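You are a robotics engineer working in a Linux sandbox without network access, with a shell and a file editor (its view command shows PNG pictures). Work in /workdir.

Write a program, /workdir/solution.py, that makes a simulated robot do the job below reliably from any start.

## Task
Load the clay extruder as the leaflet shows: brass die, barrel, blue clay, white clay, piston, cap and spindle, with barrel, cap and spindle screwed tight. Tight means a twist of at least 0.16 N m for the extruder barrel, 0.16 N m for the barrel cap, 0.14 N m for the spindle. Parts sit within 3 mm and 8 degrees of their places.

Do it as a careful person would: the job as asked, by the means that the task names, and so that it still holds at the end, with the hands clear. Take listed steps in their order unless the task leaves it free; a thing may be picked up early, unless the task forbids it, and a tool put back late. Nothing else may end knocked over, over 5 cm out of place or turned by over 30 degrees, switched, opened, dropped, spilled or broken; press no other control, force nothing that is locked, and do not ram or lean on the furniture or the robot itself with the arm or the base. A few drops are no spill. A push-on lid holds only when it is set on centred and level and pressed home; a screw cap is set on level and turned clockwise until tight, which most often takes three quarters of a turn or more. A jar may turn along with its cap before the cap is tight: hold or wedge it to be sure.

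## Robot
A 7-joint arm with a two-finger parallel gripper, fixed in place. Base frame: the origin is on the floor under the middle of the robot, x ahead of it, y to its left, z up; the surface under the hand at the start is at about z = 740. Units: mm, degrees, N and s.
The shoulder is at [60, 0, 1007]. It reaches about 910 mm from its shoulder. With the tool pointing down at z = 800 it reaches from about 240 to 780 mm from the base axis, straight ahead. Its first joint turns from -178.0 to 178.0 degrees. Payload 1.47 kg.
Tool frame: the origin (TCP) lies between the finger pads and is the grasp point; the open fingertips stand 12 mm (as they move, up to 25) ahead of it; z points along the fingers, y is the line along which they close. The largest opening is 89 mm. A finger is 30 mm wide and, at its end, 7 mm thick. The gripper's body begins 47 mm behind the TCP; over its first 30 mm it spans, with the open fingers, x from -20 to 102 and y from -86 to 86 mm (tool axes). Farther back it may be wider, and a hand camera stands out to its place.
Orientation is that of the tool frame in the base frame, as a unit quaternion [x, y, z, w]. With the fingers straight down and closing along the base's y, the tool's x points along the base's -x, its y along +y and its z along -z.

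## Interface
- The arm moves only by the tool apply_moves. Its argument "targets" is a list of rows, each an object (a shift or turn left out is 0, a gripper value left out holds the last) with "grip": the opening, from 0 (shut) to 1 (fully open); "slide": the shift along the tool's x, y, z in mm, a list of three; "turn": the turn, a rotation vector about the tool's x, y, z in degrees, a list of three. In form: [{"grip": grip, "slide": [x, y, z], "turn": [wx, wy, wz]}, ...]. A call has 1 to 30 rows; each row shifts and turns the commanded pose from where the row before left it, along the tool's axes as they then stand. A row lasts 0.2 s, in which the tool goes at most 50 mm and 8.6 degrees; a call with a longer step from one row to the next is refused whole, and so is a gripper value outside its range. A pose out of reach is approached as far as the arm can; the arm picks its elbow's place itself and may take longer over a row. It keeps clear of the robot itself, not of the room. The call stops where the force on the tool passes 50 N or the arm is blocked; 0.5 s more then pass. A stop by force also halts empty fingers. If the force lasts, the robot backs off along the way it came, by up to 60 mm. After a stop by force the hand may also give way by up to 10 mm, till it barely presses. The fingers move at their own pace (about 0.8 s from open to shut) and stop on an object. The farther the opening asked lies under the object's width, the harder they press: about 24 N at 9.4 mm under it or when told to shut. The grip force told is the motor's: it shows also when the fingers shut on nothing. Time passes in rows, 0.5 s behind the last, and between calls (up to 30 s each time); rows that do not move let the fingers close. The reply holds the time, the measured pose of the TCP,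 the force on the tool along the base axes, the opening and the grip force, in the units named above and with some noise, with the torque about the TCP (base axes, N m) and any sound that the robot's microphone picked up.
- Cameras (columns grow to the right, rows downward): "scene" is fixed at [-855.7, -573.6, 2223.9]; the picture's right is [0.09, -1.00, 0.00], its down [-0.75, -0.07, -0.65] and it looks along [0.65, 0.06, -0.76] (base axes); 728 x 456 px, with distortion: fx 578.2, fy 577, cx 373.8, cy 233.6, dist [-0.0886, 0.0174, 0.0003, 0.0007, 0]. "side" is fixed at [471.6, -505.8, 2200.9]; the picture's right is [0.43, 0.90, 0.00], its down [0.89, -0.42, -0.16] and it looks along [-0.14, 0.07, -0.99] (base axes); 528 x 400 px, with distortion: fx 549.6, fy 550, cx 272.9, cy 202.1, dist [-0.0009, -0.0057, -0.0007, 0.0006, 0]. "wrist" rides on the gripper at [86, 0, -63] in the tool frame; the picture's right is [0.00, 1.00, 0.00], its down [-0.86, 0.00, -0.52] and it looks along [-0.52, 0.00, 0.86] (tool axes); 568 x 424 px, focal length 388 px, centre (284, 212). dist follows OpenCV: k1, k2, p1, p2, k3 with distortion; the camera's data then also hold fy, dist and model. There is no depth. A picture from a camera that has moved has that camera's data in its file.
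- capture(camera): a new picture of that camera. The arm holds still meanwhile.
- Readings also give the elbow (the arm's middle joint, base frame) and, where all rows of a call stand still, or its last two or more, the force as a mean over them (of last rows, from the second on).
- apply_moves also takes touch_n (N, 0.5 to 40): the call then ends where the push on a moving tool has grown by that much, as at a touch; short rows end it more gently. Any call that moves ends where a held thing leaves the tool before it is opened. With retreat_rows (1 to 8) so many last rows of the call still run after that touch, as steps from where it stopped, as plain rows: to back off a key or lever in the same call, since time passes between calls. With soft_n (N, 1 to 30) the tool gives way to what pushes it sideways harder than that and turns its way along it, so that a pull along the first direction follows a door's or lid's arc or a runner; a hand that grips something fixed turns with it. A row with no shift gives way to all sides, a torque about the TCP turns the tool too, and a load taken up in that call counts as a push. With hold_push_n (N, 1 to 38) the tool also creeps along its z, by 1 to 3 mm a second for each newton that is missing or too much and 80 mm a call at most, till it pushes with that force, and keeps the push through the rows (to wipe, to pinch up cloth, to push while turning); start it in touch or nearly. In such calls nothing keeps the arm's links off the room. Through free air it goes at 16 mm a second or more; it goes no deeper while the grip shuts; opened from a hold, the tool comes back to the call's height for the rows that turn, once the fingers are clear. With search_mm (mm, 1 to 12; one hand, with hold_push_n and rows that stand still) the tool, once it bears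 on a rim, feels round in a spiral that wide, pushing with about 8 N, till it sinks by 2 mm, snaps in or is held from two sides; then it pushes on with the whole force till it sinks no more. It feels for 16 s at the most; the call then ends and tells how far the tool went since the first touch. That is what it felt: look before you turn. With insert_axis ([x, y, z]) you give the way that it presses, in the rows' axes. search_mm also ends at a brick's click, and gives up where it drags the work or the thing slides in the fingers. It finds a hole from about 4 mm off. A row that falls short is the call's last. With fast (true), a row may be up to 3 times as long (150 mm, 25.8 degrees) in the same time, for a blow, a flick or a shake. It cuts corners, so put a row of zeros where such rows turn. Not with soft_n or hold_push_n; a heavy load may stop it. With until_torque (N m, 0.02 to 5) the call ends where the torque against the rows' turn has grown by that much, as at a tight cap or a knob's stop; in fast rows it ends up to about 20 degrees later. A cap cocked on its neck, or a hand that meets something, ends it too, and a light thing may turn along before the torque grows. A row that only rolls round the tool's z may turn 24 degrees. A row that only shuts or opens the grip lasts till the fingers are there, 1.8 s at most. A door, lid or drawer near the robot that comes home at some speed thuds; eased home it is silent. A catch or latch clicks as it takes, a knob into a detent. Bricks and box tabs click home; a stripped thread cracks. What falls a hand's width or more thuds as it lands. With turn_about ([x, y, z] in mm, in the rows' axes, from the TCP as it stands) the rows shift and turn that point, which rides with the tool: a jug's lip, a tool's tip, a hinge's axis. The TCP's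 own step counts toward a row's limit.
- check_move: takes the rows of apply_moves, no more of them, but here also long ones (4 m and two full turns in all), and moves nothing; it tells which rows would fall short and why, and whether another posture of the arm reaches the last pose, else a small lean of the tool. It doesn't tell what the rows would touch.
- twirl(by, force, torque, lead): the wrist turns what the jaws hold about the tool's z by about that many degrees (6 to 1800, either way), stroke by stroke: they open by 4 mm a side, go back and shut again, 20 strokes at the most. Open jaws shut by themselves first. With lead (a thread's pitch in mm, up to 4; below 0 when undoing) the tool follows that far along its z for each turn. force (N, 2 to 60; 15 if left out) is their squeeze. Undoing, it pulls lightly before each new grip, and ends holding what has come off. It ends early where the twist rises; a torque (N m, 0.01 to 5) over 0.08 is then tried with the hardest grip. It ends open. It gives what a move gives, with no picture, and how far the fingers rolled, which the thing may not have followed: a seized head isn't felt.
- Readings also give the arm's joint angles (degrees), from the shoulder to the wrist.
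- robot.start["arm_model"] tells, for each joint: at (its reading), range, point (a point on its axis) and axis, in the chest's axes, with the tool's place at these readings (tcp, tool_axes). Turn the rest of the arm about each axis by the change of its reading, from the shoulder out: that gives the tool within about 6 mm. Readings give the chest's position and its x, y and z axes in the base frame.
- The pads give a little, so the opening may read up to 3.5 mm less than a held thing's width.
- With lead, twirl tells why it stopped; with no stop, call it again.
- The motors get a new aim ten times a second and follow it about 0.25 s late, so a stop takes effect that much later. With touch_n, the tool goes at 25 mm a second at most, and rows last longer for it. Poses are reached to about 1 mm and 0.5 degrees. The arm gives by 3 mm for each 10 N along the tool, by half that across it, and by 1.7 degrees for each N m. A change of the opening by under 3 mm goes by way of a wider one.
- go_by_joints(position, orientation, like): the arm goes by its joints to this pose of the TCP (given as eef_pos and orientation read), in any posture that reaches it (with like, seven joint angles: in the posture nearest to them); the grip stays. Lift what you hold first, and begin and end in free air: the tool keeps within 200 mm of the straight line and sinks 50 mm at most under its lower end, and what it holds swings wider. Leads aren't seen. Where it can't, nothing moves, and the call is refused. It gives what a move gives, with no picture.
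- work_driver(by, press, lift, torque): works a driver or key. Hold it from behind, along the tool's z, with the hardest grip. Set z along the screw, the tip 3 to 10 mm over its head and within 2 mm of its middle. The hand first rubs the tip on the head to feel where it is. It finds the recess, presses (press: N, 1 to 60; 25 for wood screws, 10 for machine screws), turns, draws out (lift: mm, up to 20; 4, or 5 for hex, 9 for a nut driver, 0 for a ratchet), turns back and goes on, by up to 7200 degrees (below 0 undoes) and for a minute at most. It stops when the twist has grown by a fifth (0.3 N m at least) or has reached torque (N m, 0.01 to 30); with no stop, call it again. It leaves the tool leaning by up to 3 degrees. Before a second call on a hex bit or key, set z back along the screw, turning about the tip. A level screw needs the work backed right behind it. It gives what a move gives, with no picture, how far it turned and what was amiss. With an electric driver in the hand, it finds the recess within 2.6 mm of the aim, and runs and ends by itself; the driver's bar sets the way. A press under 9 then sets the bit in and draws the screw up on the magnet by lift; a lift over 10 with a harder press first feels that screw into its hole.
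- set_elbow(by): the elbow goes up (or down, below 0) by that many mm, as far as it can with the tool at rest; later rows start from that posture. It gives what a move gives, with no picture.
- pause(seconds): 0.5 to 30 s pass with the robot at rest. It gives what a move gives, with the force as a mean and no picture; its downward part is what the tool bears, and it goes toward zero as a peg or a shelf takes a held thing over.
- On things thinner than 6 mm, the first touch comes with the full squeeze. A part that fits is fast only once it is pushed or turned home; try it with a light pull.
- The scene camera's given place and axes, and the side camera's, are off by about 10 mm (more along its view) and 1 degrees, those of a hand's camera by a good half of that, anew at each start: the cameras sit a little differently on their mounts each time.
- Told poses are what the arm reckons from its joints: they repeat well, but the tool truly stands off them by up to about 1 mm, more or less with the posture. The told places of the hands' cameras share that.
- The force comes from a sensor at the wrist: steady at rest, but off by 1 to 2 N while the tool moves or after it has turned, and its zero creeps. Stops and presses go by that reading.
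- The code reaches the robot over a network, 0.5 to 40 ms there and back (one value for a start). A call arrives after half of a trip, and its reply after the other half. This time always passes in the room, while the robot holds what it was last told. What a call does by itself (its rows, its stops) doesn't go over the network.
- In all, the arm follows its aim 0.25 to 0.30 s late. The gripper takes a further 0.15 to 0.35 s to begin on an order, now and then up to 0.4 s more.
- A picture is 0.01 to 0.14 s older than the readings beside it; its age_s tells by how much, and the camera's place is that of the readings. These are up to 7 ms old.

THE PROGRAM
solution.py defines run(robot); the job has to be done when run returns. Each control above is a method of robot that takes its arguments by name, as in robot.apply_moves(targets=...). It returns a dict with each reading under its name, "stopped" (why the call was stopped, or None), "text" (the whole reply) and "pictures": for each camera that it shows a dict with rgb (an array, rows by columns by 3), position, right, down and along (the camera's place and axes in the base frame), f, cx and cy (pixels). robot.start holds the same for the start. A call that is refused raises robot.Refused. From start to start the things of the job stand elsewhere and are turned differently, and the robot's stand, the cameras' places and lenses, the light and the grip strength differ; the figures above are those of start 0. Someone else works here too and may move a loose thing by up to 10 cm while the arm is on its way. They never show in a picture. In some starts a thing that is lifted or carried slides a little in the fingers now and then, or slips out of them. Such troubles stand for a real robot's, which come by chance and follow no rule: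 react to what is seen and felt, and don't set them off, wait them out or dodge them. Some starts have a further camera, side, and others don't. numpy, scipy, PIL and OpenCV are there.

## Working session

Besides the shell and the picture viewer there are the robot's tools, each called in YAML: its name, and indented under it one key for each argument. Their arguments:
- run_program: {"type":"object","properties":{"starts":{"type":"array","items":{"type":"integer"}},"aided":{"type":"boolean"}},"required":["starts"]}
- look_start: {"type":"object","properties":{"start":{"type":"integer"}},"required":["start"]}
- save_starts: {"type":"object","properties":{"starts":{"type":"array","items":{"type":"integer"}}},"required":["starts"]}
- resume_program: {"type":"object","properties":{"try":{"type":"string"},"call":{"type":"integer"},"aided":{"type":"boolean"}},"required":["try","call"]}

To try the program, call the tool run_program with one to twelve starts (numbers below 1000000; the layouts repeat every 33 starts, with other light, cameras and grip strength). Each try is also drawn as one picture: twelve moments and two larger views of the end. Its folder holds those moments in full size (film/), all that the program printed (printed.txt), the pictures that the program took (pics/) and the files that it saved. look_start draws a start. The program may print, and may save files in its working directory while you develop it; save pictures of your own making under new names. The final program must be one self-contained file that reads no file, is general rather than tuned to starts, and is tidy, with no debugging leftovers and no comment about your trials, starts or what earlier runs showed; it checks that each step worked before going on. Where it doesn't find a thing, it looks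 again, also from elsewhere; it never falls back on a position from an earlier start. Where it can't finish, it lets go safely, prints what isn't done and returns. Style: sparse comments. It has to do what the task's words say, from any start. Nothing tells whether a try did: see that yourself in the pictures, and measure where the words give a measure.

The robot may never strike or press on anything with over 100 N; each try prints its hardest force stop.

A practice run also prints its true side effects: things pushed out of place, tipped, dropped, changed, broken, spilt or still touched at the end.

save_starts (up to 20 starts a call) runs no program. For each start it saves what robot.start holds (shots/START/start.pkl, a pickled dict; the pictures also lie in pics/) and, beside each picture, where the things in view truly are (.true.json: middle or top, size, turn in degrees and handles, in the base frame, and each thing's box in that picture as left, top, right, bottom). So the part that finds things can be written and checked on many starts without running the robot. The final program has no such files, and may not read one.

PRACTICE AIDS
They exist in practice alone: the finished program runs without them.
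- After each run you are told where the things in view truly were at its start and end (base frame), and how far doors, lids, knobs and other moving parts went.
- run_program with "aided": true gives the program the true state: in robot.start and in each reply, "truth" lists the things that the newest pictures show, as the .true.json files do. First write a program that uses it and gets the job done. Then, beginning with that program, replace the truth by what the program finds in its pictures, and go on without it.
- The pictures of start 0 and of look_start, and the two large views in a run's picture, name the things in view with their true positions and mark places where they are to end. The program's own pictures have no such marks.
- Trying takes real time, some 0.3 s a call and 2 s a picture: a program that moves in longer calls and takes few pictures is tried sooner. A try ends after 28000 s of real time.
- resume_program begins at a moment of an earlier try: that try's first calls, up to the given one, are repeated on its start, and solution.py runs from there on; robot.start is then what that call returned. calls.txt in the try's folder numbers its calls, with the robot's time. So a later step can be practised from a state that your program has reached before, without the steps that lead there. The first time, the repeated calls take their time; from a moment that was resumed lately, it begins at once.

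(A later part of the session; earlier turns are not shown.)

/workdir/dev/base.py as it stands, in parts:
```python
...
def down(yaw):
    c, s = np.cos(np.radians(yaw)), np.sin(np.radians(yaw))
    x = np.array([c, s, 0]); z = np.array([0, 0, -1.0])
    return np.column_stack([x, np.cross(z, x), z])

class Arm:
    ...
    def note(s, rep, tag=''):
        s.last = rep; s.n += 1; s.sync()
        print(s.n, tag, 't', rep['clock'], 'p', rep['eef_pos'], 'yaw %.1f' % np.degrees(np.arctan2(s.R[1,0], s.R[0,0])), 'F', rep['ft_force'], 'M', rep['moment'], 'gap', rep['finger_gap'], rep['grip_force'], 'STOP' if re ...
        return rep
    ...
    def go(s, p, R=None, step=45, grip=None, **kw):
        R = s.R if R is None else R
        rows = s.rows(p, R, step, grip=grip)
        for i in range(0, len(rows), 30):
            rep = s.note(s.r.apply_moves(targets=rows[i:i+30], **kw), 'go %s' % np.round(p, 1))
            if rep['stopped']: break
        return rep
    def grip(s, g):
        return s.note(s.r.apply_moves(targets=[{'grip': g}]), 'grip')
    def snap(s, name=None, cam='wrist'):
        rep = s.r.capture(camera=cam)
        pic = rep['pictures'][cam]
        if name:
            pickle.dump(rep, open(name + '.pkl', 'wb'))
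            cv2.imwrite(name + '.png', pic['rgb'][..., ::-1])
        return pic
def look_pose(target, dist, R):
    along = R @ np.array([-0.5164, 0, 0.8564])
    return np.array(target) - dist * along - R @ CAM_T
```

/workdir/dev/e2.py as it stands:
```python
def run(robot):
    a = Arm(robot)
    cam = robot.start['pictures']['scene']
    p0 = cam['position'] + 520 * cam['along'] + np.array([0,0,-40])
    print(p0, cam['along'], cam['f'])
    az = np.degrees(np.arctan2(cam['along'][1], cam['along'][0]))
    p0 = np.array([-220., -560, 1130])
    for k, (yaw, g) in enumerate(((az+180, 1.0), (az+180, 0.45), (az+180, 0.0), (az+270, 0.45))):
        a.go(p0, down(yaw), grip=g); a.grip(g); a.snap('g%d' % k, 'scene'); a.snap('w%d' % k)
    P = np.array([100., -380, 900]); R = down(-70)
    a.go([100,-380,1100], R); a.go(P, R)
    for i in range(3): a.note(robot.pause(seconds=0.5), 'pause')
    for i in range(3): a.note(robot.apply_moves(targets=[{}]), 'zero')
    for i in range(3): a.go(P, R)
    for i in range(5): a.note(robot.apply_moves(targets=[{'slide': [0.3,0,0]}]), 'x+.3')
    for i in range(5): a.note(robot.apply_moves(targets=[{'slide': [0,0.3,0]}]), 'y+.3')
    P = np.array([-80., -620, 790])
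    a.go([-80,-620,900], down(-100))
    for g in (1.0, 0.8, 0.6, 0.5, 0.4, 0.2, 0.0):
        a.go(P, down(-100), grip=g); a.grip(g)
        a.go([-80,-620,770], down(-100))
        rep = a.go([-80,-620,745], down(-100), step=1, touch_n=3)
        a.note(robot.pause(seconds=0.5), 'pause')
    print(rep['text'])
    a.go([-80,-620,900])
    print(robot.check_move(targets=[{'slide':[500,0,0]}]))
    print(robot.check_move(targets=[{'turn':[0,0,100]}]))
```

View /workdir/pics/v.png

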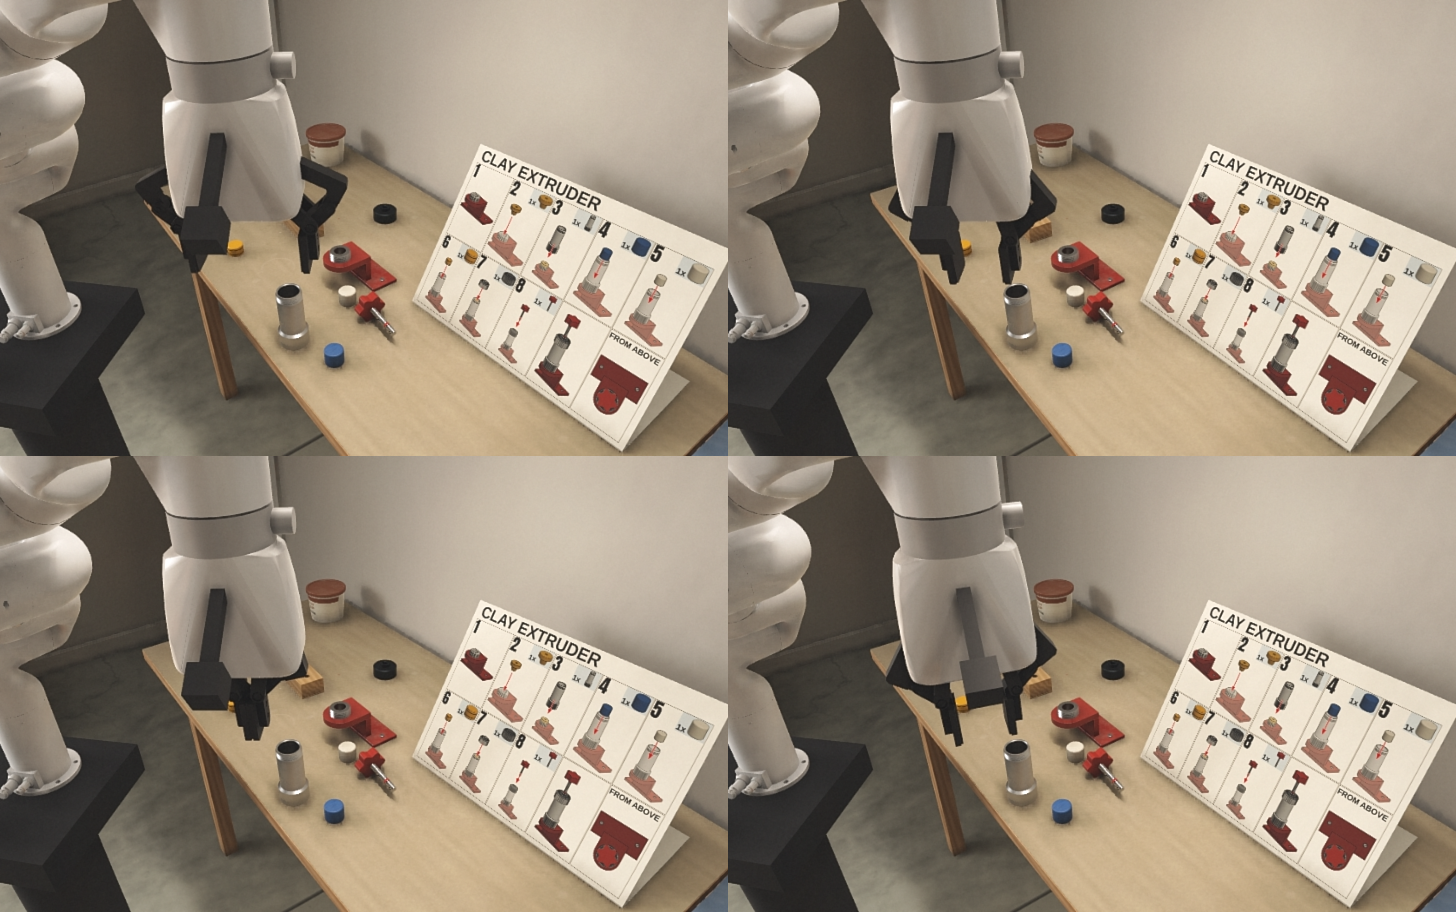

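```bash
cd /workdir/dev; cat >> base.py <<'E'
def tilted(yaw, tilt):
    return down(yaw) @ Rot.from_euler('y', tilt, degrees=True).as_matrix()
E
cat > e3.py <<'E'
def run(robot):
    a = Arm(robot)
    c = np.array([303, -381, 805.])
    k = 0
    for yaw, tilt, d, off in ((180, 0, 200, (0,0,0)), (180, 31, 170, (0,0,0)), (-120, 0, 170, (0,0,0)), (-120, 31, 240, (30,-40,0)), (-57, 31, 170, (0,0,0)), (-57, 0, 170, (0,0,0)), (0, 0, 200, (0,0,0)), (0, 20, 240, (0,50,0)), (60, 0, 170, (0,0,0)), (60, 31, 170, (0,0,0)), (60, -20, 220, (0,0,0)), (60, -40, 230, (0,0,0))):
        R = tilted(yaw, tilt); p = look_pose(c + off, d, R)
        a.go(p, R); a.snap('s%d' % k); k += 1
    a.go([300,-350,980], tilted(60,0)); a.go([300,-300,980], tilted(-30,0))
    for name, c, yaws in (('cap', [295, -258, 765], (-40, 50)), ('spindle', [361, -171, 763], (48, -42)), ('die', [545, -170, 780], (-33, 57)), ('piston', [652, -251, 755], (-20,)), ('barrel', [538, -466, 830], (-40, 30)), ('blue', [147, -578, 760], (0,))):
        k = 0
        for yaw in yaws:
            for tilt, d in ((31, 150 if name!='barrel' else 170), (-25 if name != 'piston' else 0, 170 if name!='barrel' else 230)):
                R = tilted(yaw, tilt); p = look_pose(c, d, R)
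                if name in ('barrel','die') and tilt<0 and yaw<0: R = tilted(yaw, 0); p = look_pose(c, d, R)
                a.go([a.p[0], a.p[1], 960]); a.go([p[0], p[1], 940], R); a.go(p, R); a.snap('%s%d' % (name, k)); k += 1
    a.go([a.p[0], a.p[1], 960])
E
cat base.py e3.py > ../solution.py
```

```text
(no output)
```

run_program:
  starts: [0]

```text
start 0: the program ran to its end; ended at 130 s after 107 calls; force stops 3, the hardest at 100 N; side effects: none; picture: runs/005_start0/film.png
truly, at the start (base frame, mm): brass die middle [545.0, -170.0, 774.0], turned -123.0 degrees; blue clay slug middle [147.0, -578.0, 753.0], turned 19.0 degrees; white clay slug middle [264.0, -420.0, 753.0], turned 57.0 degrees; piston middle [652.0, -251.0, 751.0], turned -67.0 degrees; extruder barrel middle [538.0, -466.0, 792.0], turned -28.0 degrees; barrel cap middle [295.0, -258.0, 755.0], turned -50.0 degrees; spindle middle [361.0, -171.0, 763.0], turned 138.0 degrees; black die middle [518.0, -212.0, 774.0], turned -123.0 degrees; leaflet middle [200.0, -740.0, 873.0], turned -136.0 degrees; die rack middle [532.0, -191.0, 758.0], turned -123.0 degrees
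truly, at the end (base frame, mm): brass die middle [545.0, -170.0, 774.0], turned -123.0 degrees; blue clay slug middle [147.0, -578.0, 753.0], turned 19.0 degrees; white clay slug middle [264.0, -420.0, 753.0], turned 57.0 degrees; piston middle [652.0, -251.0, 751.0], turned -67.0 degrees; extruder barrel middle [538.0, -466.0, 792.0], turned -28.0 degrees; barrel cap middle [295.0, -258.0, 755.0], turned -50.0 degrees; spindle middle [361.0, -171.0, 763.0], turned 138.0 degrees; leaflet middle [200.0, -741.0, 873.0], turned -136.0 degrees
] yaw -40.0 F [-1.5, -2.9, 1.6] M [0.41, -0.12, 0.25] gap 88.8 0.1   []
61 go [ 563.1 -487.1  940. ] t 107.9 p [598.1, -472.8, 952.1] yaw -36.2 F [-26.5, 13.8, -16.7] M [-0.53, -2.32, -1.06] gap 88.8 0.0 STOP stopped in row 4: the force on the tool passed its limit at 100 N (the readings are from after the stop); the commanded pose is now the measured one []
62 go [ 563.1 -487.1  964. ] t 109.4 p [607.3, -467.6, 974.4] yaw -34.2 F [-31.4, 18.9, -12.2] M [-0.97, -2.51, -0.09] gap 88.8 0.1 STOP stopped in row 2: the force on the tool passed its limit at 84 N (the readings are from after the stop); the commanded pose is now the measured one []
63 go [ 607.3 -467.6  960. ] t 110.6 p [591.4, -475.2, 945.0] yaw -36.0 F [-1.1, -3.5, 2.0] M [0.54, -0.16, 0.08] gap 88.8 0.1 STOP stopped in row 1: the force on the tool passed its limit at 50 N (the readings are from after the stop); the commanded pose is now the measured one []
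64 go [ 502.5 -486.5  940. ] t 113.1 p [500.6, -486.0, 938.5] yaw 29.6 F [-1.9, -3.3, 2.0] M [0.3, -0.13, 0.15] gap 88.8 0.1   []
65 go [ 502.5 -486.5  901.7] t 114.0 p [502.7, -486.8, 901.5] yaw 30.0 F [-2.1, -3.0, 1.7] M [0.26, -0.16, 0.12] gap 88.8 0.0   []
66 go [ 502.7 -486.8  960. ] t 115.8 p [503.0, -486.4, 960.6] yaw 30.0 F [-2.0, -3.3, 1.9] M [0.31, -0.14, 0.14] gap 88.8 0.1   []
67 go [ 612.8 -422.8  940. ] t 117.7 p [582.1, -441.2, 945.5] yaw 29.9 F [-1.5, -3.6, 1.1] M [0.49, -0.26, -0.04] gap 88.8 0.1   []
68 go [ 612.8 -422.8  937.6] t 118.5 p [581.7, -439.8, 944.6] yaw 29.9 F [-1.2, -3.4, 1.2] M [0.47, -0.23, -0.04] gap 88.8 0.0   []
69 go [ 581.7 -439.8  960. ] t 119.5 p [579.9, -438.8, 951.8] yaw 29.9 F [-1.1, -3.4, 1.4] M [0.47, -0.22, -0.05] gap 88.8 0.1   []
70 go [ 106. -578.  940.] t 122.6 p [106.8, -578.0, 940.1] yaw 0.3 F [-1.3, -3.3, 1.5] M [0.37, -0.09, 0.25] gap 88.8 0.1   []
71 go [ 106.  -578.   811.7] t 123.9 p [105.3, -577.9, 811.6] yaw -0.4 F [-1.7, -3.6, 1.6] M [0.42, -0.11, 0.29] gap 88.8 0.1   []
72 go [ 105.3 -577.9  960. ] t 125.5 p [105.5, -577.8, 960.4] yaw -0.4 F [-1.9, -3.4, 2.0] M [0.37, -0.1, 0.24] gap 88.8 0.0   []
73 go [ 183.5 -578.   940. ] t 127.6 p [184.0, -578.3, 940.5] yaw 0.1 F [-0.8, -3.7, 1.2] M [0.45, -0.2, -0.23] gap 88.8 0.1   []
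74 go [ 183.5 -578.   834.1] t 128.9 p [183.7, -577.4, 833.8] yaw 0.1 F [-0.9, -3.7, 1.5] M [0.46, -0.23, -0.21] gap 88.8 0.0   []
75 go [ 183.7 -577.4  960. ] t 130.2 p [183.8, -577.6, 960.0] yaw 0.1 F [-1.1, -3.6, 1.2] M [0.45, -0.24, -0.21] gap 88.8 0.0   []
```

```bash
cd /workdir/runs/005*; python3 -c "
import cv2, numpy as np
r=lambda n: cv2.imread(n+'.png')
ims=[r('s%d'%k)[60:360,134:434] for k in range(12)]
cv2.imwrite('../../pics/v.png',np.vstack([np.hstack(ims[:6]),np.hstack(ims[6:])]))
N=['cap0','cap1','cap2','cap3','spindle0','spindle1','spindle2','spindle3','die0','die1','die2','die3','piston0','piston1','barrel0','barrel1','barrel2','barrel3']
ims=[r(n)[60:360,134:434] for n in N]
cv2.imwrite('../../pics/v2.png',np.vstack([np.hstack(ims[i:i+6]) for i in (0,6,12)]))
"
```

```text
(no output)
```

View /workdir/pics/v.png

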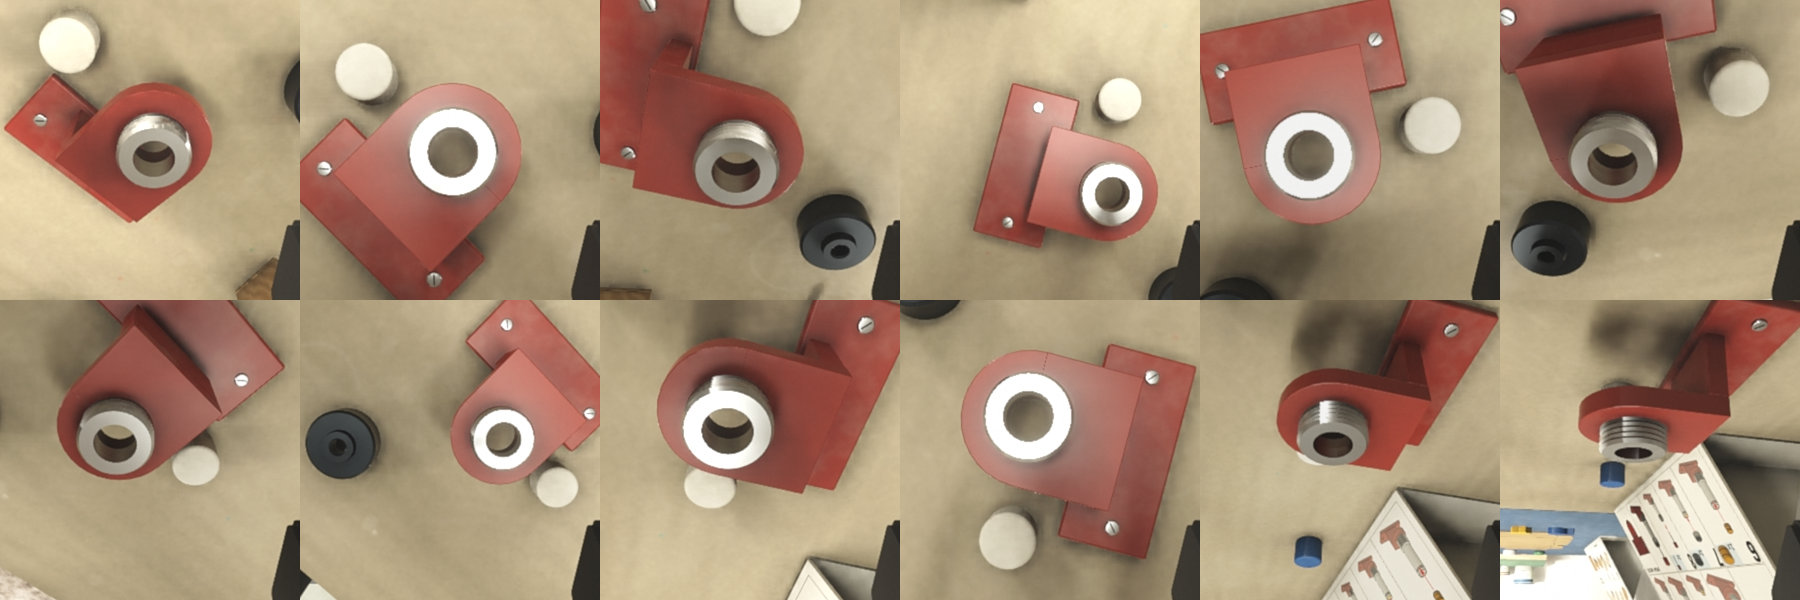

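View /workdir/pics/v2.png

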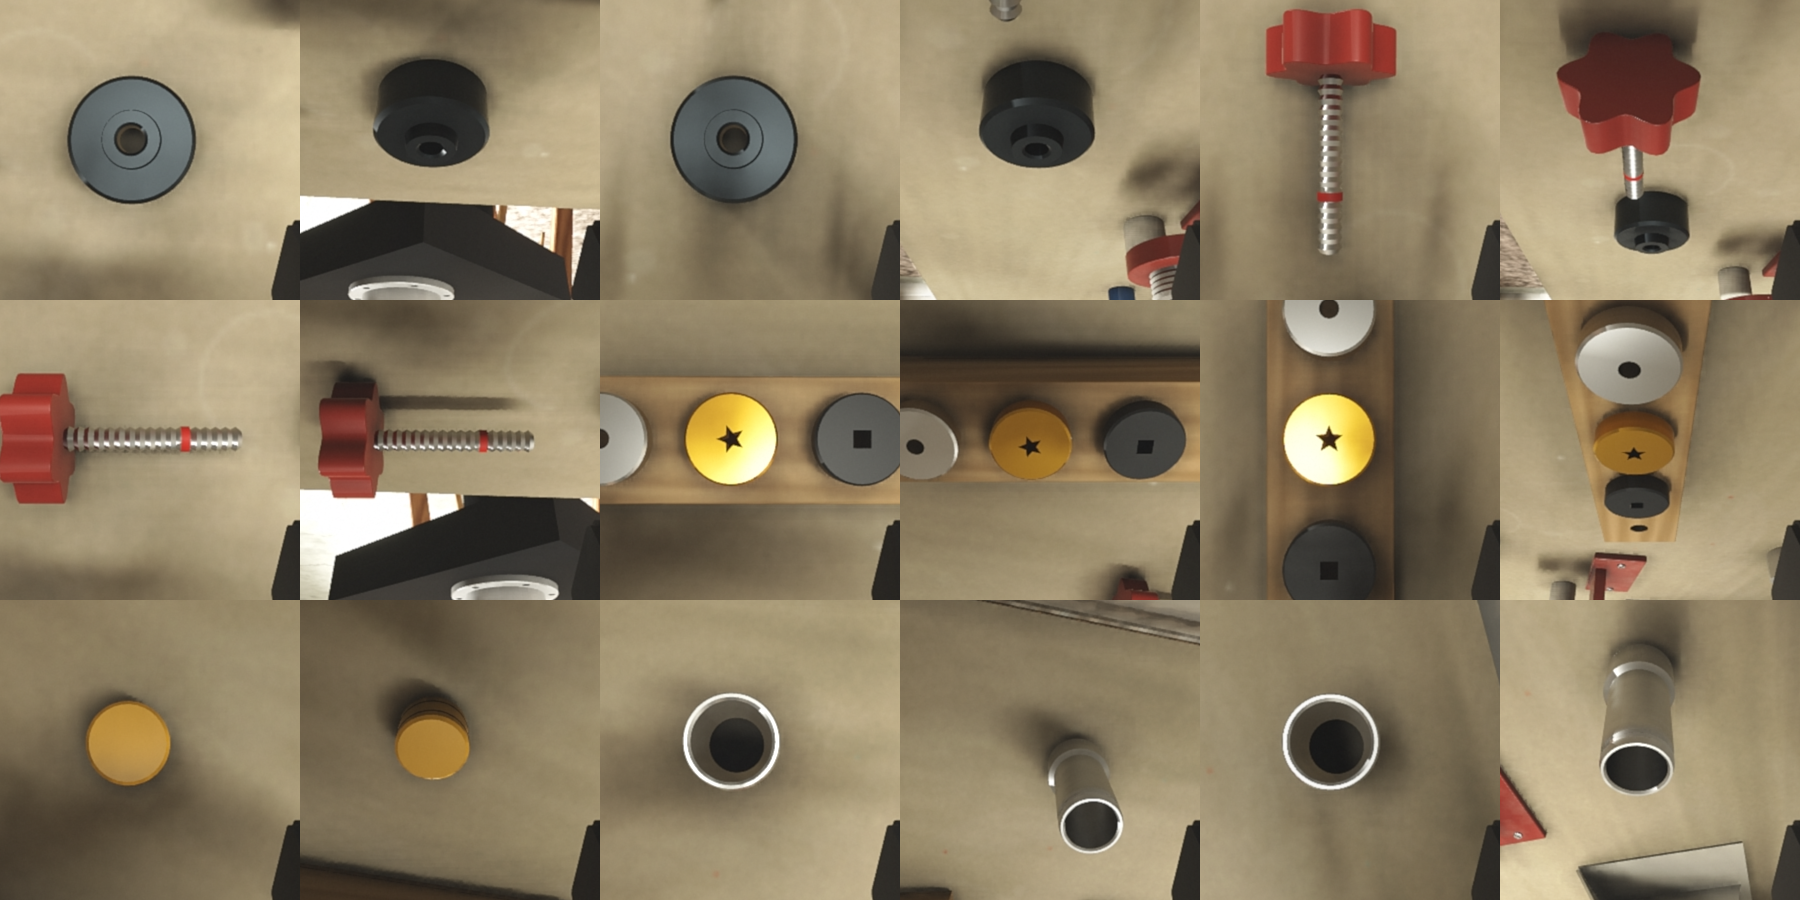

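```bash
cd /workdir/dev; cat > vis0.py <<'E'
import numpy as np, cv2, pickle, glob
from scipy.spatial.transform import Rotation as Rot
from scipy.optimize import least_squares
class View:
    def __init__(s, pic, fix=np.zeros(6)):
        s.pic = pic; s.rgb = pic['rgb']; s.f = pic['f']; s.c = np.array([pic['cx'], pic['cy']])
        u, _, vt = np.linalg.svd(np.column_stack([pic['right'], pic['down'], pic['along']]))
        s.R0 = u @ vt; s.p0 = np.array(pic['position'], float); s.set(fix)
        s.img = cv2.GaussianBlur(s.rgb.astype(np.float32), (0, 0), 0.7)
    def set(s, fix):
        s.R = s.R0 @ Rot.from_rotvec(np.radians(fix[3:6])).as_matrix(); s.p = s.p0 + s.R0 @ fix[:3]
        if len(fix) > 6: s.f = s.pic['f'] * (1 + fix[6] / 100)
    def px(s, P):
        q = (np.asarray(P, float) - s.p) @ s.R
        return q[..., :2] / q[..., 2:] * s.f + s.c
    def at(s, uv, z):
        uv = np.asarray(uv, float)
        d = np.concatenate([(uv - s.c) / s.f, np.ones(uv.shape[:-1] + (1,))], -1) @ s.R.T
        return s.p + d * ((z - s.p[2]) / d[..., 2:])
    def sample(s, uv):
        uv = uv.astype(np.float32)
        return cv2.remap(s.img, uv[..., 0], uv[..., 1], cv2.INTER_LINEAR, borderMode=cv2.BORDER_REPLICATE)
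    def flat(s, xy, z, half, res):
        g = np.arange(-half, half + res / 2, res)
        X, Y = np.meshgrid(g + xy[0], g + xy[1])
        return s.sample(s.px(np.stack([X, Y, np.full_like(X, z)], -1))), g
def ring_score(im, radii, res):
    gx = cv2.Sobel(im, cv2.CV_32F, 1, 0) / 8; gy = cv2.Sobel(im, cv2.CV_32F, 0, 1) / 8
    a = (gx * gx - gy * gy).sum(-1); b = (2 * gx * gy).sum(-1); m = (gx * gx + gy * gy).sum(-1)
    w = 1 / (m + 60)
    n = int(max(radii) / res + 3); y, x = np.mgrid[-n:n + 1, -n:n + 1]; rr = np.hypot(x, y); ph = np.arctan2(y, x)
    k = sum(np.exp(-0.5 * ((rr - r / res) / 0.9) ** 2) / r for r in radii); k /= k.sum()
    return cv2.filter2D(a * w, -1, k * np.cos(2 * ph)) + cv2.filter2D(b * w, -1, k * np.sin(2 * ph))
def coarse(v, xy, z, radii, reach=15, res=0.5):
    im, g = v.flat(xy, z, reach + max(radii) + 3, res)
    sc = ring_score(im, radii, res); ok = np.abs(g) <= reach
    sc = np.where(ok[:, None] & ok[None], sc, -1)
    j, i = np.unravel_index(sc.argmax(), sc.shape)
    return np.array([xy[0] + g[i], xy[1] + g[j]]), sc[j, i]
def circle(xy, z, r, n=72):
    t = np.arange(n) * 2 * np.pi / n
    return np.column_stack([xy[0] + r * np.cos(t), xy[1] + r * np.sin(t), np.full(n, z)])
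def edges(v, P, reach=3):
    uv = v.px(P); t = np.roll(uv, -1, 0) - np.roll(uv, 1, 0); t /= np.linalg.norm(t, axis=1)[:, None]
    nrm = t[:, ::-1] * [1, -1]; o = np.arange(-reach - 0.5, reach + 0.6, 0.25)
    pr = sum(v.sample(uv[:, None] + nrm[:, None] * o[None, :, None] + k * t[:, None]) for k in (-1, 0, 1)) / 3
    g = np.linalg.norm(pr[:, 4:] - pr[:, :-4], axis=-1); oo = o[2:-2]
    i = g.argmax(1); good = (i > 0) & (i < len(oo) - 1) & (g.max(1) > 6)
    w = np.clip(g - 0.7 * g.max(1)[:, None], 0, None) * (np.abs(oo[None] - oo[i][:, None]) < 1.6)
    d = (w * oo).sum(1) / (w.sum(1) + 1e-9)
    return (uv + nrm * d[:, None])[good]
def radial(v, uv, xy, z, r):
    P = v.at(uv, z); d = P[:, :2] - xy; rr = np.linalg.norm(d, axis=1)
    Q = P.copy(); Q[:, :2] = xy + d / rr[:, None] * r
    return np.sign(rr - r) * np.linalg.norm(v.px(Q) - uv, axis=1)
def load(f, fix=np.zeros(6)):
    return View(pickle.load(open(f, 'rb'))['pictures']['wrist'], fix)
E
cat > cal0.py <<'E'
from vis0 import *
D='../runs/005_start0/'
V=[load(D+'s%d.pkl'%k) for k in range(12)]
def bundle(V, x0, free_f=False):
    x=x0.copy()
    for it in range(4):
        obs=[]
        for v in V:
            v.set(x[5:]); c=x[:2]
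            if it<2: c,sc=coarse(v,x[:2],x[2],x[3:5],15 if it==0 else 4)
            obs.append([edges(v,circle(c,x[2],r),2.5 if it<3 else 1.5) for r in x[3:5]])
        def res(x):
            out=[]
            for v,o in zip(V,obs):
                v.set(x[5:])
                for uv,r in zip(o,x[3:5]): out.append(radial(v,uv,x[:2],x[2],r))
            return np.concatenate(out)
        s=least_squares(res,x,loss='cauchy' if it else 'soft_l1',f_scale=0.5); x=s.x
    print(np.round(x,2),'med',np.median(np.abs(s.fun)).round(2))
    for v,o in zip(V,obs):
        v.set(x[5:])
        s=least_squares(lambda c:np.concatenate([radial(v,uv,c,x[2],r) for uv,r in zip(o,x[3:5])]),x[:2],loss='cauchy',f_scale=.5)
        print(np.round(s.x-x[:2],2),end=' ')
    print()
    return x
x=bundle(V,np.array([303,-381,805,19,11,0,0,0,0,0,0.]))
np.save('fix0.npy',x[5:])
bundle(V,np.append(x,0))
bundle([V[i] for i in (1,4,9,5)],x)
bundle([V[i] for i in (0,2,3,6,7)],x)
fix=x[5:]
# radial edge profiles from the top views, and heights from oblique ones
for name,c,z,r in (('cap',[295,-258],770,12),('cap',[295,-258],762,26),('die',[545,-170],786,18),('piston',[652,-251],762,16),('barrel',[538,-466],845,18),('blue',[147,-578],767,16)):
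    W=[load(f,fix) for f in sorted(glob.glob(D+name+'?.pkl'))]
    v=W[0]; cc,sc=coarse(v,c,z,[r],5,0.25)
    rs=np.arange(2,30,0.1); prof=np.array([np.median(v.sample(v.px(circle(cc,z,q))[None])[0],0) for q in rs])
    g=np.linalg.norm(np.gradient(prof,axis=0),axis=1)*10
    pk=[(round(rs[i],1),int(g[i])) for i in range(1,len(rs)-1) if g[i]>g[i-1] and g[i]>=g[i+1] and g[i]>12]
    print(name,z,cc,pk,[coarse(w,c,z,[r],5,0.25)[0]-c for w in W[1:]])
E
python3 cal0.py | sed 's/np.float64//g; s/array//g'
```

```text
[ 3.0676e+02 -3.7184e+02  8.1296e+02  1.8120e+01  1.0660e+01  7.8200e+00
  5.5700e+00 -2.1100e+00  4.1000e-01  9.0000e-02  2.7000e-01] med 0.29
[-0.45  0.51] [0.17 0.03] [-0.39 -0.11] [ 0.49 -0.33] [ 0.   -0.01] [0.11 0.03] [-0.08 -0.11] [ 0.1  -0.22] [-0.09  0.52] [-0.01  0.02] [-0.1  -0.18] [-0.67 -0.18] 
[ 3.0673e+02 -3.7185e+02  8.1282e+02  1.8070e+01  1.0650e+01  7.8100e+00
  5.8300e+00  4.3000e+00  5.3000e-01  9.0000e-02  2.7000e-01 -3.4600e+00] med 0.29
[-0.41  0.51] [0.18 0.01] [-0.34 -0.07] [ 0.36 -0.09] [-0.   -0.04] [0.1  0.07] [-0.06 -0.07] [ 0.32 -0.39] [-0.13  0.41] [ 0.01 -0.02] [-0.08 -0.14] [-0.68 -0.12] 
[ 3.0810e+02 -3.6953e+02  8.1560e+02  2.2600e+01  1.3300e+01  1.2680e+01
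  5.4900e+00 -3.7740e+01 -4.0000e-02 -7.5000e-01  1.0000e+00] med 0.12
[ 0.03 -0.02] [-0.02 -0.02] [0.   0.03] [-0.01 -0.01] 
[ 3.0660e+02 -3.7161e+02  8.1298e+02  1.8250e+01  1.0860e+01  9.3000e+00
  4.3500e+00  1.9900e+00  0.0000e+00 -4.3000e-01 -3.3000e-01] med 0.29
[-0.05  0.13] [-0.03 -0.1 ] [0.62 0.03] [-0.23  0.15] [ 0.27 -0.25] 
cap 770 [ 295. -259.] [((5.2), 39), ((6.3), 134), ((7.0), 40), ((10.7), 47), ((11.2), 73), ((11.5), 36), ((12.2), 44), ((21.9), 22), ((22.7), 96), ((23.0), 100), ((23.8), 33), ((24.2), 189), ((24.8), 90), ((25.1), 58)] [([3.  , 2.75]), ([-1., -1.]), ([-0.75, -1.5 ])]
cap 762 [ 294.75 -259.25] [((5.0), 32), ((5.6), 41), ((6.0), 28), ((6.8), 141), ((8.0), 18), ((10.7), 42), ((11.4), 52), ((11.9), 69), ((23.4), 30), ((24.2), 116), ((24.5), 83), ((25.6), 184)] [([ 0.  , -1.75]), ([-1.  , -1.25]), ([ 0.5 , -0.25])]
die 786 [ 545.   -169.75] [((2.2), 47), ((2.7), 154), ((3.0), 194), ((3.6), 134), ((4.3), 20), ((4.7), 34), ((5.2), 26), ((5.4), 23), ((5.7), 19), ((6.0), 20), ((6.3), 21), ((15.8), 39), ((16.9), 203), ((18.0), 12), ((19.5), 20), ((27.2), 17), ((27.6), 18), ((28.0), 12)] [([ 0. , -1.5]), ([-0.25, -1.75]), ([0.75, 0.5 ])]
piston 762 [ 650.75 -252.  ] [((14.7), 76), ((15.8), 71), ((18.9), 12)] [([-0.25, -2.  ])]
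barrel 845 [ 535.5 -468. ] [((9.7), 16), ((11.0), 56), ((11.8), 12), ((12.9), 12), ((14.5), 16), ((15.1), 29), ((15.8), 14), ((16.7), 91), ((16.9), 89), ((17.2), 126), ((17.6), 195), ((17.9), 137), ((18.4), 32), ((18.7), 46), ((19.1), 75), ((19.4), 203), ((20.3), 14), ((20.7), 17), ((21.3), 40), ((21.6), 25)] [([ 0.75, -2.  ]), ([-1.5, -1. ]), ([1.75, 1.25])]
blue 767 [ 146.25 -579.5 ] [((12.6), 12), ((13.8), 44), ((14.0), 41), ((14.6), 35), ((15.2), 49), ((15.5), 42), ((15.9), 71), ((16.2), 86)] [([ 2.75, -0.5 ])]
```

```bash
cd /workdir/dev; python3 - <<'E'
s=open('base.py').read()
s=s.replace("""    def grip(s, g):""","""    def fine(s, p, R=None, **kw):
        R = s.R if R is None else R
        s.go(p, R, **kw)
        for i in range(3):
            if np.linalg.norm(s.p - p) < 0.4: break
            s.go(p, R)
    def tr(s, *names):
        for t in s.r.capture(camera='wrist')['truth']:
            if any(n in t['name'] for n in names): print('   TRUE', t['name'], t['centre'], 'yaw', t['yaw'], 'tilt', t['tilt'], t['foot_top_z'])
    def grip(s, g):""")
s=s.replace("rep['stopped'] or '', list(rep.get('pictures', {})))","(rep['stopped'] or '')[:70], {k: v for k, v in rep.items() if k not in KNOWN} or '')")
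s=s.replace("CAM_T =","KNOWN = ['stopped', 'text', 'clock', 'eef_pos', 'orientation', 'ft_force', 'moment', 'finger_gap', 'grip_force', 'joint angles', 'elbow', \"joints allow a turn about the tool's z of\", 'chest position', 'chest axes', 'truth', 'pictures']\nCAM_T =",1)
open('base.py','w').write(s)
E
cat > e4.py <<'E'
def run(robot):
    a = Arm(robot)
    B = np.array([306.7, -371.8])
    R = down(57)
    a.go([545, -170, 900], R, grip=0.55); a.fine([545, -170, 815], R); a.snap('die_pre'); a.fine([545, -170, 802], R)
    a.grip(0); a.tr('brass'); a.go([545, -170, 880]); a.tr('brass')
    a.go([*B, 900], R); a.fine([*B, 865], R); a.snap('die_over'); a.snap('die_over_scene', 'scene')
    a.go([*B, 830], R, step=2, touch_n=4); a.tr('brass')
    a.grip(0.6); a.go([*B, 880]); a.tr('brass'); a.snap('die_done')
    R = down(-130)
    a.go([*B, 950]); a.go([538, -466, 950], R, grip=0.7); a.fine([538, -466, 875], R); a.snap('bar_pre'); a.fine([538, -466, 835], R)
    a.grip(0); a.tr('extruder'); a.go([538, -466, 950]); a.tr('extruder')
    R = down(0)
    a.go([*B, 950], R); a.fine([*B, 925], R); a.snap('bar_over')
    a.go([*B, 880], R, step=2, touch_n=5); a.tr('extruder')
    rep = a.note(robot.apply_moves(targets=[{}] * 5, hold_push_n=8), 'push'); a.tr('extruder')
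    for i in range(6):
        rep = a.note(robot.apply_moves(targets=[{'turn': [0, 0, 10]}] * 3, hold_push_n=5, until_torque=0.2), 'turn'); a.tr('extruder')
    rep = a.note(robot.twirl(by=1200, torque=0.25, lead=2.5), 'twirl'); print(rep['text']); a.tr('extruder')
    a.go(a.p + [0, 0, 60]); a.snap('bar_done')
E
cat base.py e4.py > ../solution.py
```

```text
(no output)
```

run_program:
  starts: [0]
  aided: true

```text
start 0: the program ran to its end; ended at 81 s after 71 calls; force stops 0; side effects: none; picture: runs/006_start0/film.png
truly, at the start (base frame, mm): brass die middle [545.0, -170.0, 774.0], turned -123.0 degrees; blue clay slug middle [147.0, -578.0, 753.0], turned 19.0 degrees; white clay slug middle [264.0, -420.0, 753.0], turned 57.0 degrees; piston middle [652.0, -251.0, 751.0], turned -67.0 degrees; extruder barrel middle [538.0, -466.0, 792.0], turned -28.0 degrees; barrel cap middle [295.0, -258.0, 755.0], turned -50.0 degrees; spindle middle [361.0, -171.0, 763.0], turned 138.0 degrees; black die middle [518.0, -212.0, 774.0], turned -123.0 degrees; leaflet middle [200.0, -740.0, 873.0], turned -136.0 degrees; die rack middle [532.0, -191.0, 758.0], turned -123.0 degrees
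truly, at the end (base frame, mm): brass die middle [545.0, -170.0, 774.0], turned -123.0 degrees; blue clay slug middle [147.0, -578.0, 753.0], turned 19.0 degrees; white clay slug middle [264.0, -420.0, 753.0], turned 57.0 degrees; piston middle [652.0, -251.0, 751.0], turned -67.0 degrees; extruder barrel middle [538.0, -466.0, 792.0], turned -28.0 degrees; barrel cap middle [295.0, -258.0, 755.0], turned -50.0 degrees; spindle middle [361.0, -171.0, 763.0], turned 138.0 degrees; black die middle [518.0, -212.0, 774.0], turned -123.0 degrees; die rack middle [532.0, -191.0, 758.0], turned -123.0 degrees; steel die middle [573.0, -128.0, 774.0], turned -123.0 degrees; leaflet middle [200.0, -740.0, 873.0], turned -136.0 degrees
 F [-2.2, -6.7, 2.8] M [0.92, -0.35, 0.02] gap 0.0 19.2   
40 go [ 306.7 -371.8  880. ] t 69.2 p [306.5, -372.2, 881.2] yaw 0.1 F [-0.1, 0.0, 0.0] M [0.01, -0.01, 0.0] gap 0.0 19.2   
   TRUE extruder barrel [538.0, -466.0, 792.0] yaw -28.0 tilt 0 [740.0, 845.0]
41 push t 70.9 p [307.0, -372.6, 864.4] yaw 0.1 F [0.1, -0.1, -0.1] M [0.03, 0.01, 0.01] gap 0.0 19.5   {'mean force': [0.19, -0.22, -0.18]}
   TRUE extruder barrel [538.0, -466.0, 792.0] yaw -28.0 tilt 0 [740.0, 845.0]
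42 turn t 72.1 p [306.9, -372.7, 857.2] yaw -30.0 F [-0.2, 0.4, -0.2] M [-0.04, -0.04, 0.01] gap 0.0 19.6   
   TRUE extruder barrel [538.0, -466.0, 792.0] yaw -28.0 tilt 0 [740.0, 845.0]
43 turn t 73.3 p [306.5, -372.5, 850.6] yaw -60.1 F [0.1, 0.6, -0.4] M [-0.07, -0.01, 0.0] gap 0.0 19.7   
   TRUE extruder barrel [538.0, -466.0, 792.0] yaw -28.0 tilt 0 [740.0, 845.0]
44 turn t 74.5 p [306.5, -372.6, 844.4] yaw -90.2 F [0.2, 1.1, -0.7] M [-0.15, 0.04, 0.0] gap 0.0 19.0   
   TRUE extruder barrel [538.0, -466.0, 792.0] yaw -28.0 tilt 0 [740.0, 845.0]
45 turn t 75.7 p [307.4, -372.7, 838.8] yaw -120.2 F [0.6, 2.8, 3.1] M [-0.21, 0.09, -0.02] gap 0.0 19.3   
   TRUE extruder barrel [538.0, -466.0, 792.0] yaw -28.0 tilt 0 [740.0, 845.0]
46 turn t 77.0 p [306.3, -373.4, 838.6] yaw -150.1 F [1.2, 2.2, 4.3] M [-0.38, 0.21, 0.02] gap 0.0 18.7   
   TRUE extruder barrel [538.0, -466.0, 792.0] yaw -28.0 tilt 0 [740.0, 845.0]
47 turn t 78.2 p [306.2, -372.4, 838.6] yaw 179.7 F [-0.4, 5.8, 5.1] M [-0.44, 0.25, 0.04] gap 0.0 19.0   
   TRUE extruder barrel [538.0, -466.0, 792.0] yaw -28.0 tilt 0 [740.0, 845.0]
48 twirl t 80.3 p [306.0, -371.4, 838.4] yaw -179.9 F [1.3, 3.6, -1.8] M [-0.49, 0.23, 0.01] gap 0.0 18.9 STOP the jaws are shut, and hold nothing {'mean force': [1.27, 3.38, -0.7], 'fingers rolled': 0.0, 'strokes': 0}
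clock: 80.3
eef_pos: [306.0, -371.4, 838.4]
orientation: [-0.001, 1.0, -0.002, -0.001]
ft_force: [1.3, 3.6, -1.8]
mean force: [1.27, 3.38, -0.7]
moment: [-0.49, 0.23, 0.01]
finger_gap: 0.0
grip_force: 18.9
joint angles: [-157.6, -61.0, 89.0, 126.8, 65.6, 73.6, 78.9]
elbow: [317.0, 49.1, 1149.9]
chest position: [-0.2, 0.1, 1006.9]
chest axes: [[1.0, 0.0, 0.0], [0.0, 1.0, 0.0], [0.0, 0.0, 1.0]]
fingers rolled: 0.0
strokes: 0
stopped: the jaws are shut, and hold nothing
   TRUE extruder barrel [538.0, -466.0, 792.0] yaw -28.0 tilt 0 [740.0, 845.0]
49 go [ 306.  -371.4  898.4] t 81.3 p [304.9, -371.8, 898.5] yaw 180.0 F [1.4, 3.5, -2.0] M [-0.49, 0.23, -0.01] gap 0.0 19.9
```

```bash
cd /workdir/runs/006*; head -42 printed.txt | cut -c1-170; python3 -c "
import cv2, numpy as np
r=lambda n: cv2.imread(n+'.png')
ims=[r(n) for n in ('die_pre','die_over','die_done','bar_pre','bar_over','bar_done')]
cv2.imwrite('../../pics/v.png',np.vstack([np.hstack(ims[:3]),np.hstack(ims[3:])]))
"
```

```text
1 go [ 545 -170  900] t 4.4 p [454.2, -252.2, 943.0] yaw 101.3 F [0.8, 2.4, -0.7] M [-0.34, 0.14, 0.0] gap 48.7 0.0   {'out of reach, approached as far as the arm can': '
2 go [ 545 -170  815] t 5.2 p [455.0, -251.0, 941.1] yaw 100.8 F [1.0, 2.3, -1.0] M [-0.32, 0.17, 0.0] gap 48.7 0.0   {'out of reach, approached as far as the arm can': '
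3 go [ 545 -170  815] t 5.9 p [455.1, -250.9, 941.2] yaw 100.8 F [0.8, 2.3, -0.9] M [-0.3, 0.13, -0.01] gap 48.7 0.1   {'out of reach, approached as far as the arm can': 
4 go [ 545 -170  815] t 6.7 p [455.1, -250.9, 941.2] yaw 100.8 F [1.0, 2.2, -0.9] M [-0.3, 0.16, 0.0] gap 48.7 0.1   {'out of reach, approached as far as the arm can': 'r
5 go [ 545 -170  815] t 7.5 p [455.1, -250.9, 941.2] yaw 100.8 F [0.9, 2.2, -0.8] M [-0.31, 0.15, 0.0] gap 48.7 0.0   {'out of reach, approached as far as the arm can': '
6 go [ 545 -170  802] t 8.3 p [455.1, -250.9, 941.2] yaw 100.8 F [0.9, 2.0, -0.9] M [-0.27, 0.14, 0.0] gap 48.7 0.1   {'out of reach, approached as far as the arm can': '
7 go [ 545 -170  802] t 9.1 p [455.1, -250.9, 941.2] yaw 100.8 F [0.8, 2.2, -0.9] M [-0.3, 0.13, 0.0] gap 48.7 0.1   {'out of reach, approached as far as the arm can': 'r
8 go [ 545 -170  802] t 9.9 p [455.1, -250.9, 941.2] yaw 100.8 F [0.8, 2.0, -0.8] M [-0.28, 0.14, 0.01] gap 48.7 0.0   {'out of reach, approached as far as the arm can': 
9 go [ 545 -170  802] t 10.6 p [455.1, -250.9, 941.2] yaw 100.8 F [0.9, 2.0, -0.9] M [-0.28, 0.15, 0.0] gap 48.7 0.0   {'out of reach, approached as far as the arm can': 
10 grip t 12.2 p [455.1, -250.9, 941.2] yaw 100.8 F [1.0, 2.1, -0.9] M [-0.29, 0.17, 0.0] gap 0.0 18.3   {'mean force': [0.9, 2.15, -0.88]}
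   TRUE brass die [545.0, -170.0, 774.0] yaw -123.0 tilt 0 [762.0, 786.0]
11 go [ 545 -170  880] t 13.0 p [456.5, -248.8, 938.3] yaw 100.8 F [0.9, 2.5, -1.0] M [-0.34, 0.13, 0.0] gap 0.0 17.8   {'out of reach, approached as far as the arm can':
   TRUE brass die [545.0, -170.0, 774.0] yaw -123.0 tilt 0 [762.0, 786.0]
12 go [ 306.7 -371.8  900. ] t 13.8 p [447.1, -255.5, 934.9] yaw 99.1 F [0.8, 2.6, -0.7] M [-0.37, 0.13, -0.01] gap 0.0 18.1   {'out of reach, approached as far as the ar
13 go [ 306.7 -371.8  865. ] t 14.6 p [443.9, -257.1, 934.4] yaw 98.6 F [0.9, 2.3, -0.9] M [-0.33, 0.14, 0.0] gap 0.0 18.2   {'out of reach, approached as far as the arm 
14 go [ 306.7 -371.8  865. ] t 15.4 p [443.0, -258.3, 934.4] yaw 98.6 F [1.0, 2.6, -0.9] M [-0.35, 0.15, 0.0] gap 0.0 17.9   {'out of reach, approached as far as the arm 
15 go [ 306.7 -371.8  865. ] t 16.1 p [441.9, -258.4, 933.2] yaw 98.1 F [1.0, 2.5, -1.0] M [-0.34, 0.16, 0.01] gap 0.0 17.7   {'out of reach, approached as far as the arm
16 go [ 306.7 -371.8  865. ] t 16.9 p [441.0, -259.5, 933.4] yaw 98.0 F [1.0, 2.3, -0.8] M [-0.32, 0.16, 0.01] gap 0.0 18.5   {'out of reach, approached as far as the arm
17 go [ 306.7 -371.8  830. ] t 23.6 p [415.0, -270.0, 898.9] yaw 94.2 F [0.1, 0.4, 0.1] M [-0.06, 0.01, 0.02] gap 0.0 17.6   
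18 go [ 306.7 -371.8  830. ] t 30.5 p [383.0, -294.0, 876.0] yaw 89.3 F [-0.4, 0.0, 0.1] M [0.0, -0.06, 0.0] gap 0.0 17.8   
19 go [ 306.7 -371.8  830. ] t 37.2 p [344.9, -327.2, 856.6] yaw 83.6 F [0.0, 0.0, 0.0] M [-0.01, 0.01, -0.01] gap 0.0 18.3   
20 go [ 306.7 -371.8  830. ] t 40.3 p [332.1, -340.2, 848.3] yaw 81.3 F [0.0, -0.1, -0.4] M [0.03, 0.01, 0.01] gap 0.0 18.1   
   TRUE brass die [545.0, -170.0, 774.0] yaw -123.0 tilt 0 [762.0, 786.0]
21 grip t 42.1 p [332.1, -340.1, 848.2] yaw 81.3 F [0.0, 0.0, -0.4] M [0.01, 0.0, 0.01] gap 53.3 0.1   {'mean force': [0.01, -0.07, -0.42]}
22 go [ 306.7 -371.8  880. ] t 43.0 p [307.8, -371.6, 880.0] yaw 81.3 F [0.6, 0.2, -0.3] M [-0.02, 0.09, 0.0] gap 53.3 0.1   
   TRUE brass die [545.0, -170.0, 774.0] yaw -123.0 tilt 0 [762.0, 786.0]
23 go [ 306.7 -371.8  950. ] t 44.1 p [307.0, -371.2, 950.3] yaw 81.3 F [0.0, -0.1, -0.3] M [0.02, 0.02, 0.0] gap 53.3 0.2   
24 go [ 538 -466  950] t 47.3 p [453.3, -431.6, 949.7] yaw 175.3 F [-1.0, -2.8, 0.8] M [0.37, -0.16, -0.01] gap 62.4 0.0   {'out of reach, approached as far as the arm ca
25 go [ 538 -466  875] t 48.1 p [454.7, -431.2, 948.0] yaw 176.3 F [-1.1, -2.6, 1.0] M [0.37, -0.18, -0.01] gap 62.4 0.0   {'out of reach, approached as far as the arm ca
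26 go [ 538 -466  875] t 48.8 p [460.9, -431.8, 942.2] yaw -179.7 F [-0.8, -2.8, 1.0] M [0.4, -0.17, 0.0] gap 62.4 0.0   {'out of reach, approached as far as the arm can'
27 go [ 538 -466  875] t 49.6 p [466.6, -432.6, 938.4] yaw -176.4 F [-0.9, -2.8, 0.8] M [0.41, -0.17, -0.01] gap 61.9 0.0   {'out of reach, approached as far as the arm c
28 go [ 538 -466  875] t 50.4 p [468.2, -432.4, 936.6] yaw -175.2 F [-1.2, -3.0, 1.3] M [0.44, -0.21, -0.01] gap 61.9 0.1   {'out of reach, approached as far as the arm c
29 go [ 538 -466  835] t 51.2 p [473.6, -433.9, 927.4] yaw -171.3 F [-1.1, -3.3, 1.2] M [0.46, -0.2, 0.01] gap 62.4 0.0   {'out of reach, approached as far as the arm can
30 go [ 538 -466  835] t 52.0 p [475.1, -433.7, 926.2] yaw -170.3 F [-1.6, -3.2, 1.1] M [0.44, -0.25, 0.0] gap 62.4 0.1   {'out of reach, approached as far as the arm can
31 go [ 538 -466  835] t 52.8 p [477.3, -433.4, 924.0] yaw -169.3 F [-1.3, -3.1, 1.4] M [0.43, -0.24, 0.01] gap 61.9 0.1   {'out of reach, approached as far as the arm ca
32 go [ 538 -466  835] t 53.5 p [478.0, -433.5, 923.2] yaw -168.9 F [-1.2, -3.3, 1.4] M [0.46, -0.21, 0.0] gap 62.4 0.0   {'out of reach, approached as far as the arm can
33 grip t 55.1 p [478.1, -433.2, 923.0] yaw -168.8 F [-1.4, -3.3, 1.3] M [0.45, -0.23, 0.0] gap 0.0 18.8   {'mean force': [-1.38, -3.31, 1.27]}
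   TRUE extruder barrel [538.0, -466.0, 792.0] yaw -28.0 tilt 0 [740.0, 845.0]
34 go [ 538 -466  950] t 55.9 p [478.1, -433.3, 922.9] yaw -168.8 F [-1.3, -3.4, 1.3] M [0.47, -0.22, 0.0] gap 0.0 19.1   {'out of reach, approached as far as the arm can
   TRUE extruder barrel [538.0, -466.0, 792.0] yaw -28.0 tilt 0 [740.0, 845.0]
35 go [ 306.7 -371.8  950. ] t 60.9 p [306.2, -372.7, 950.2] yaw 0.1 F [-2.5, -7.0, 3.1] M [0.96, -0.39, 0.03] gap 0.0 19.0   
36 go [ 306.7 -371.8  925. ] t 61.7 p [307.4, -371.6, 925.0] yaw 0.1 F [-2.4, -6.6, 2.5] M [0.93, -0.38, 0.01] gap 0.0 19.1   
```

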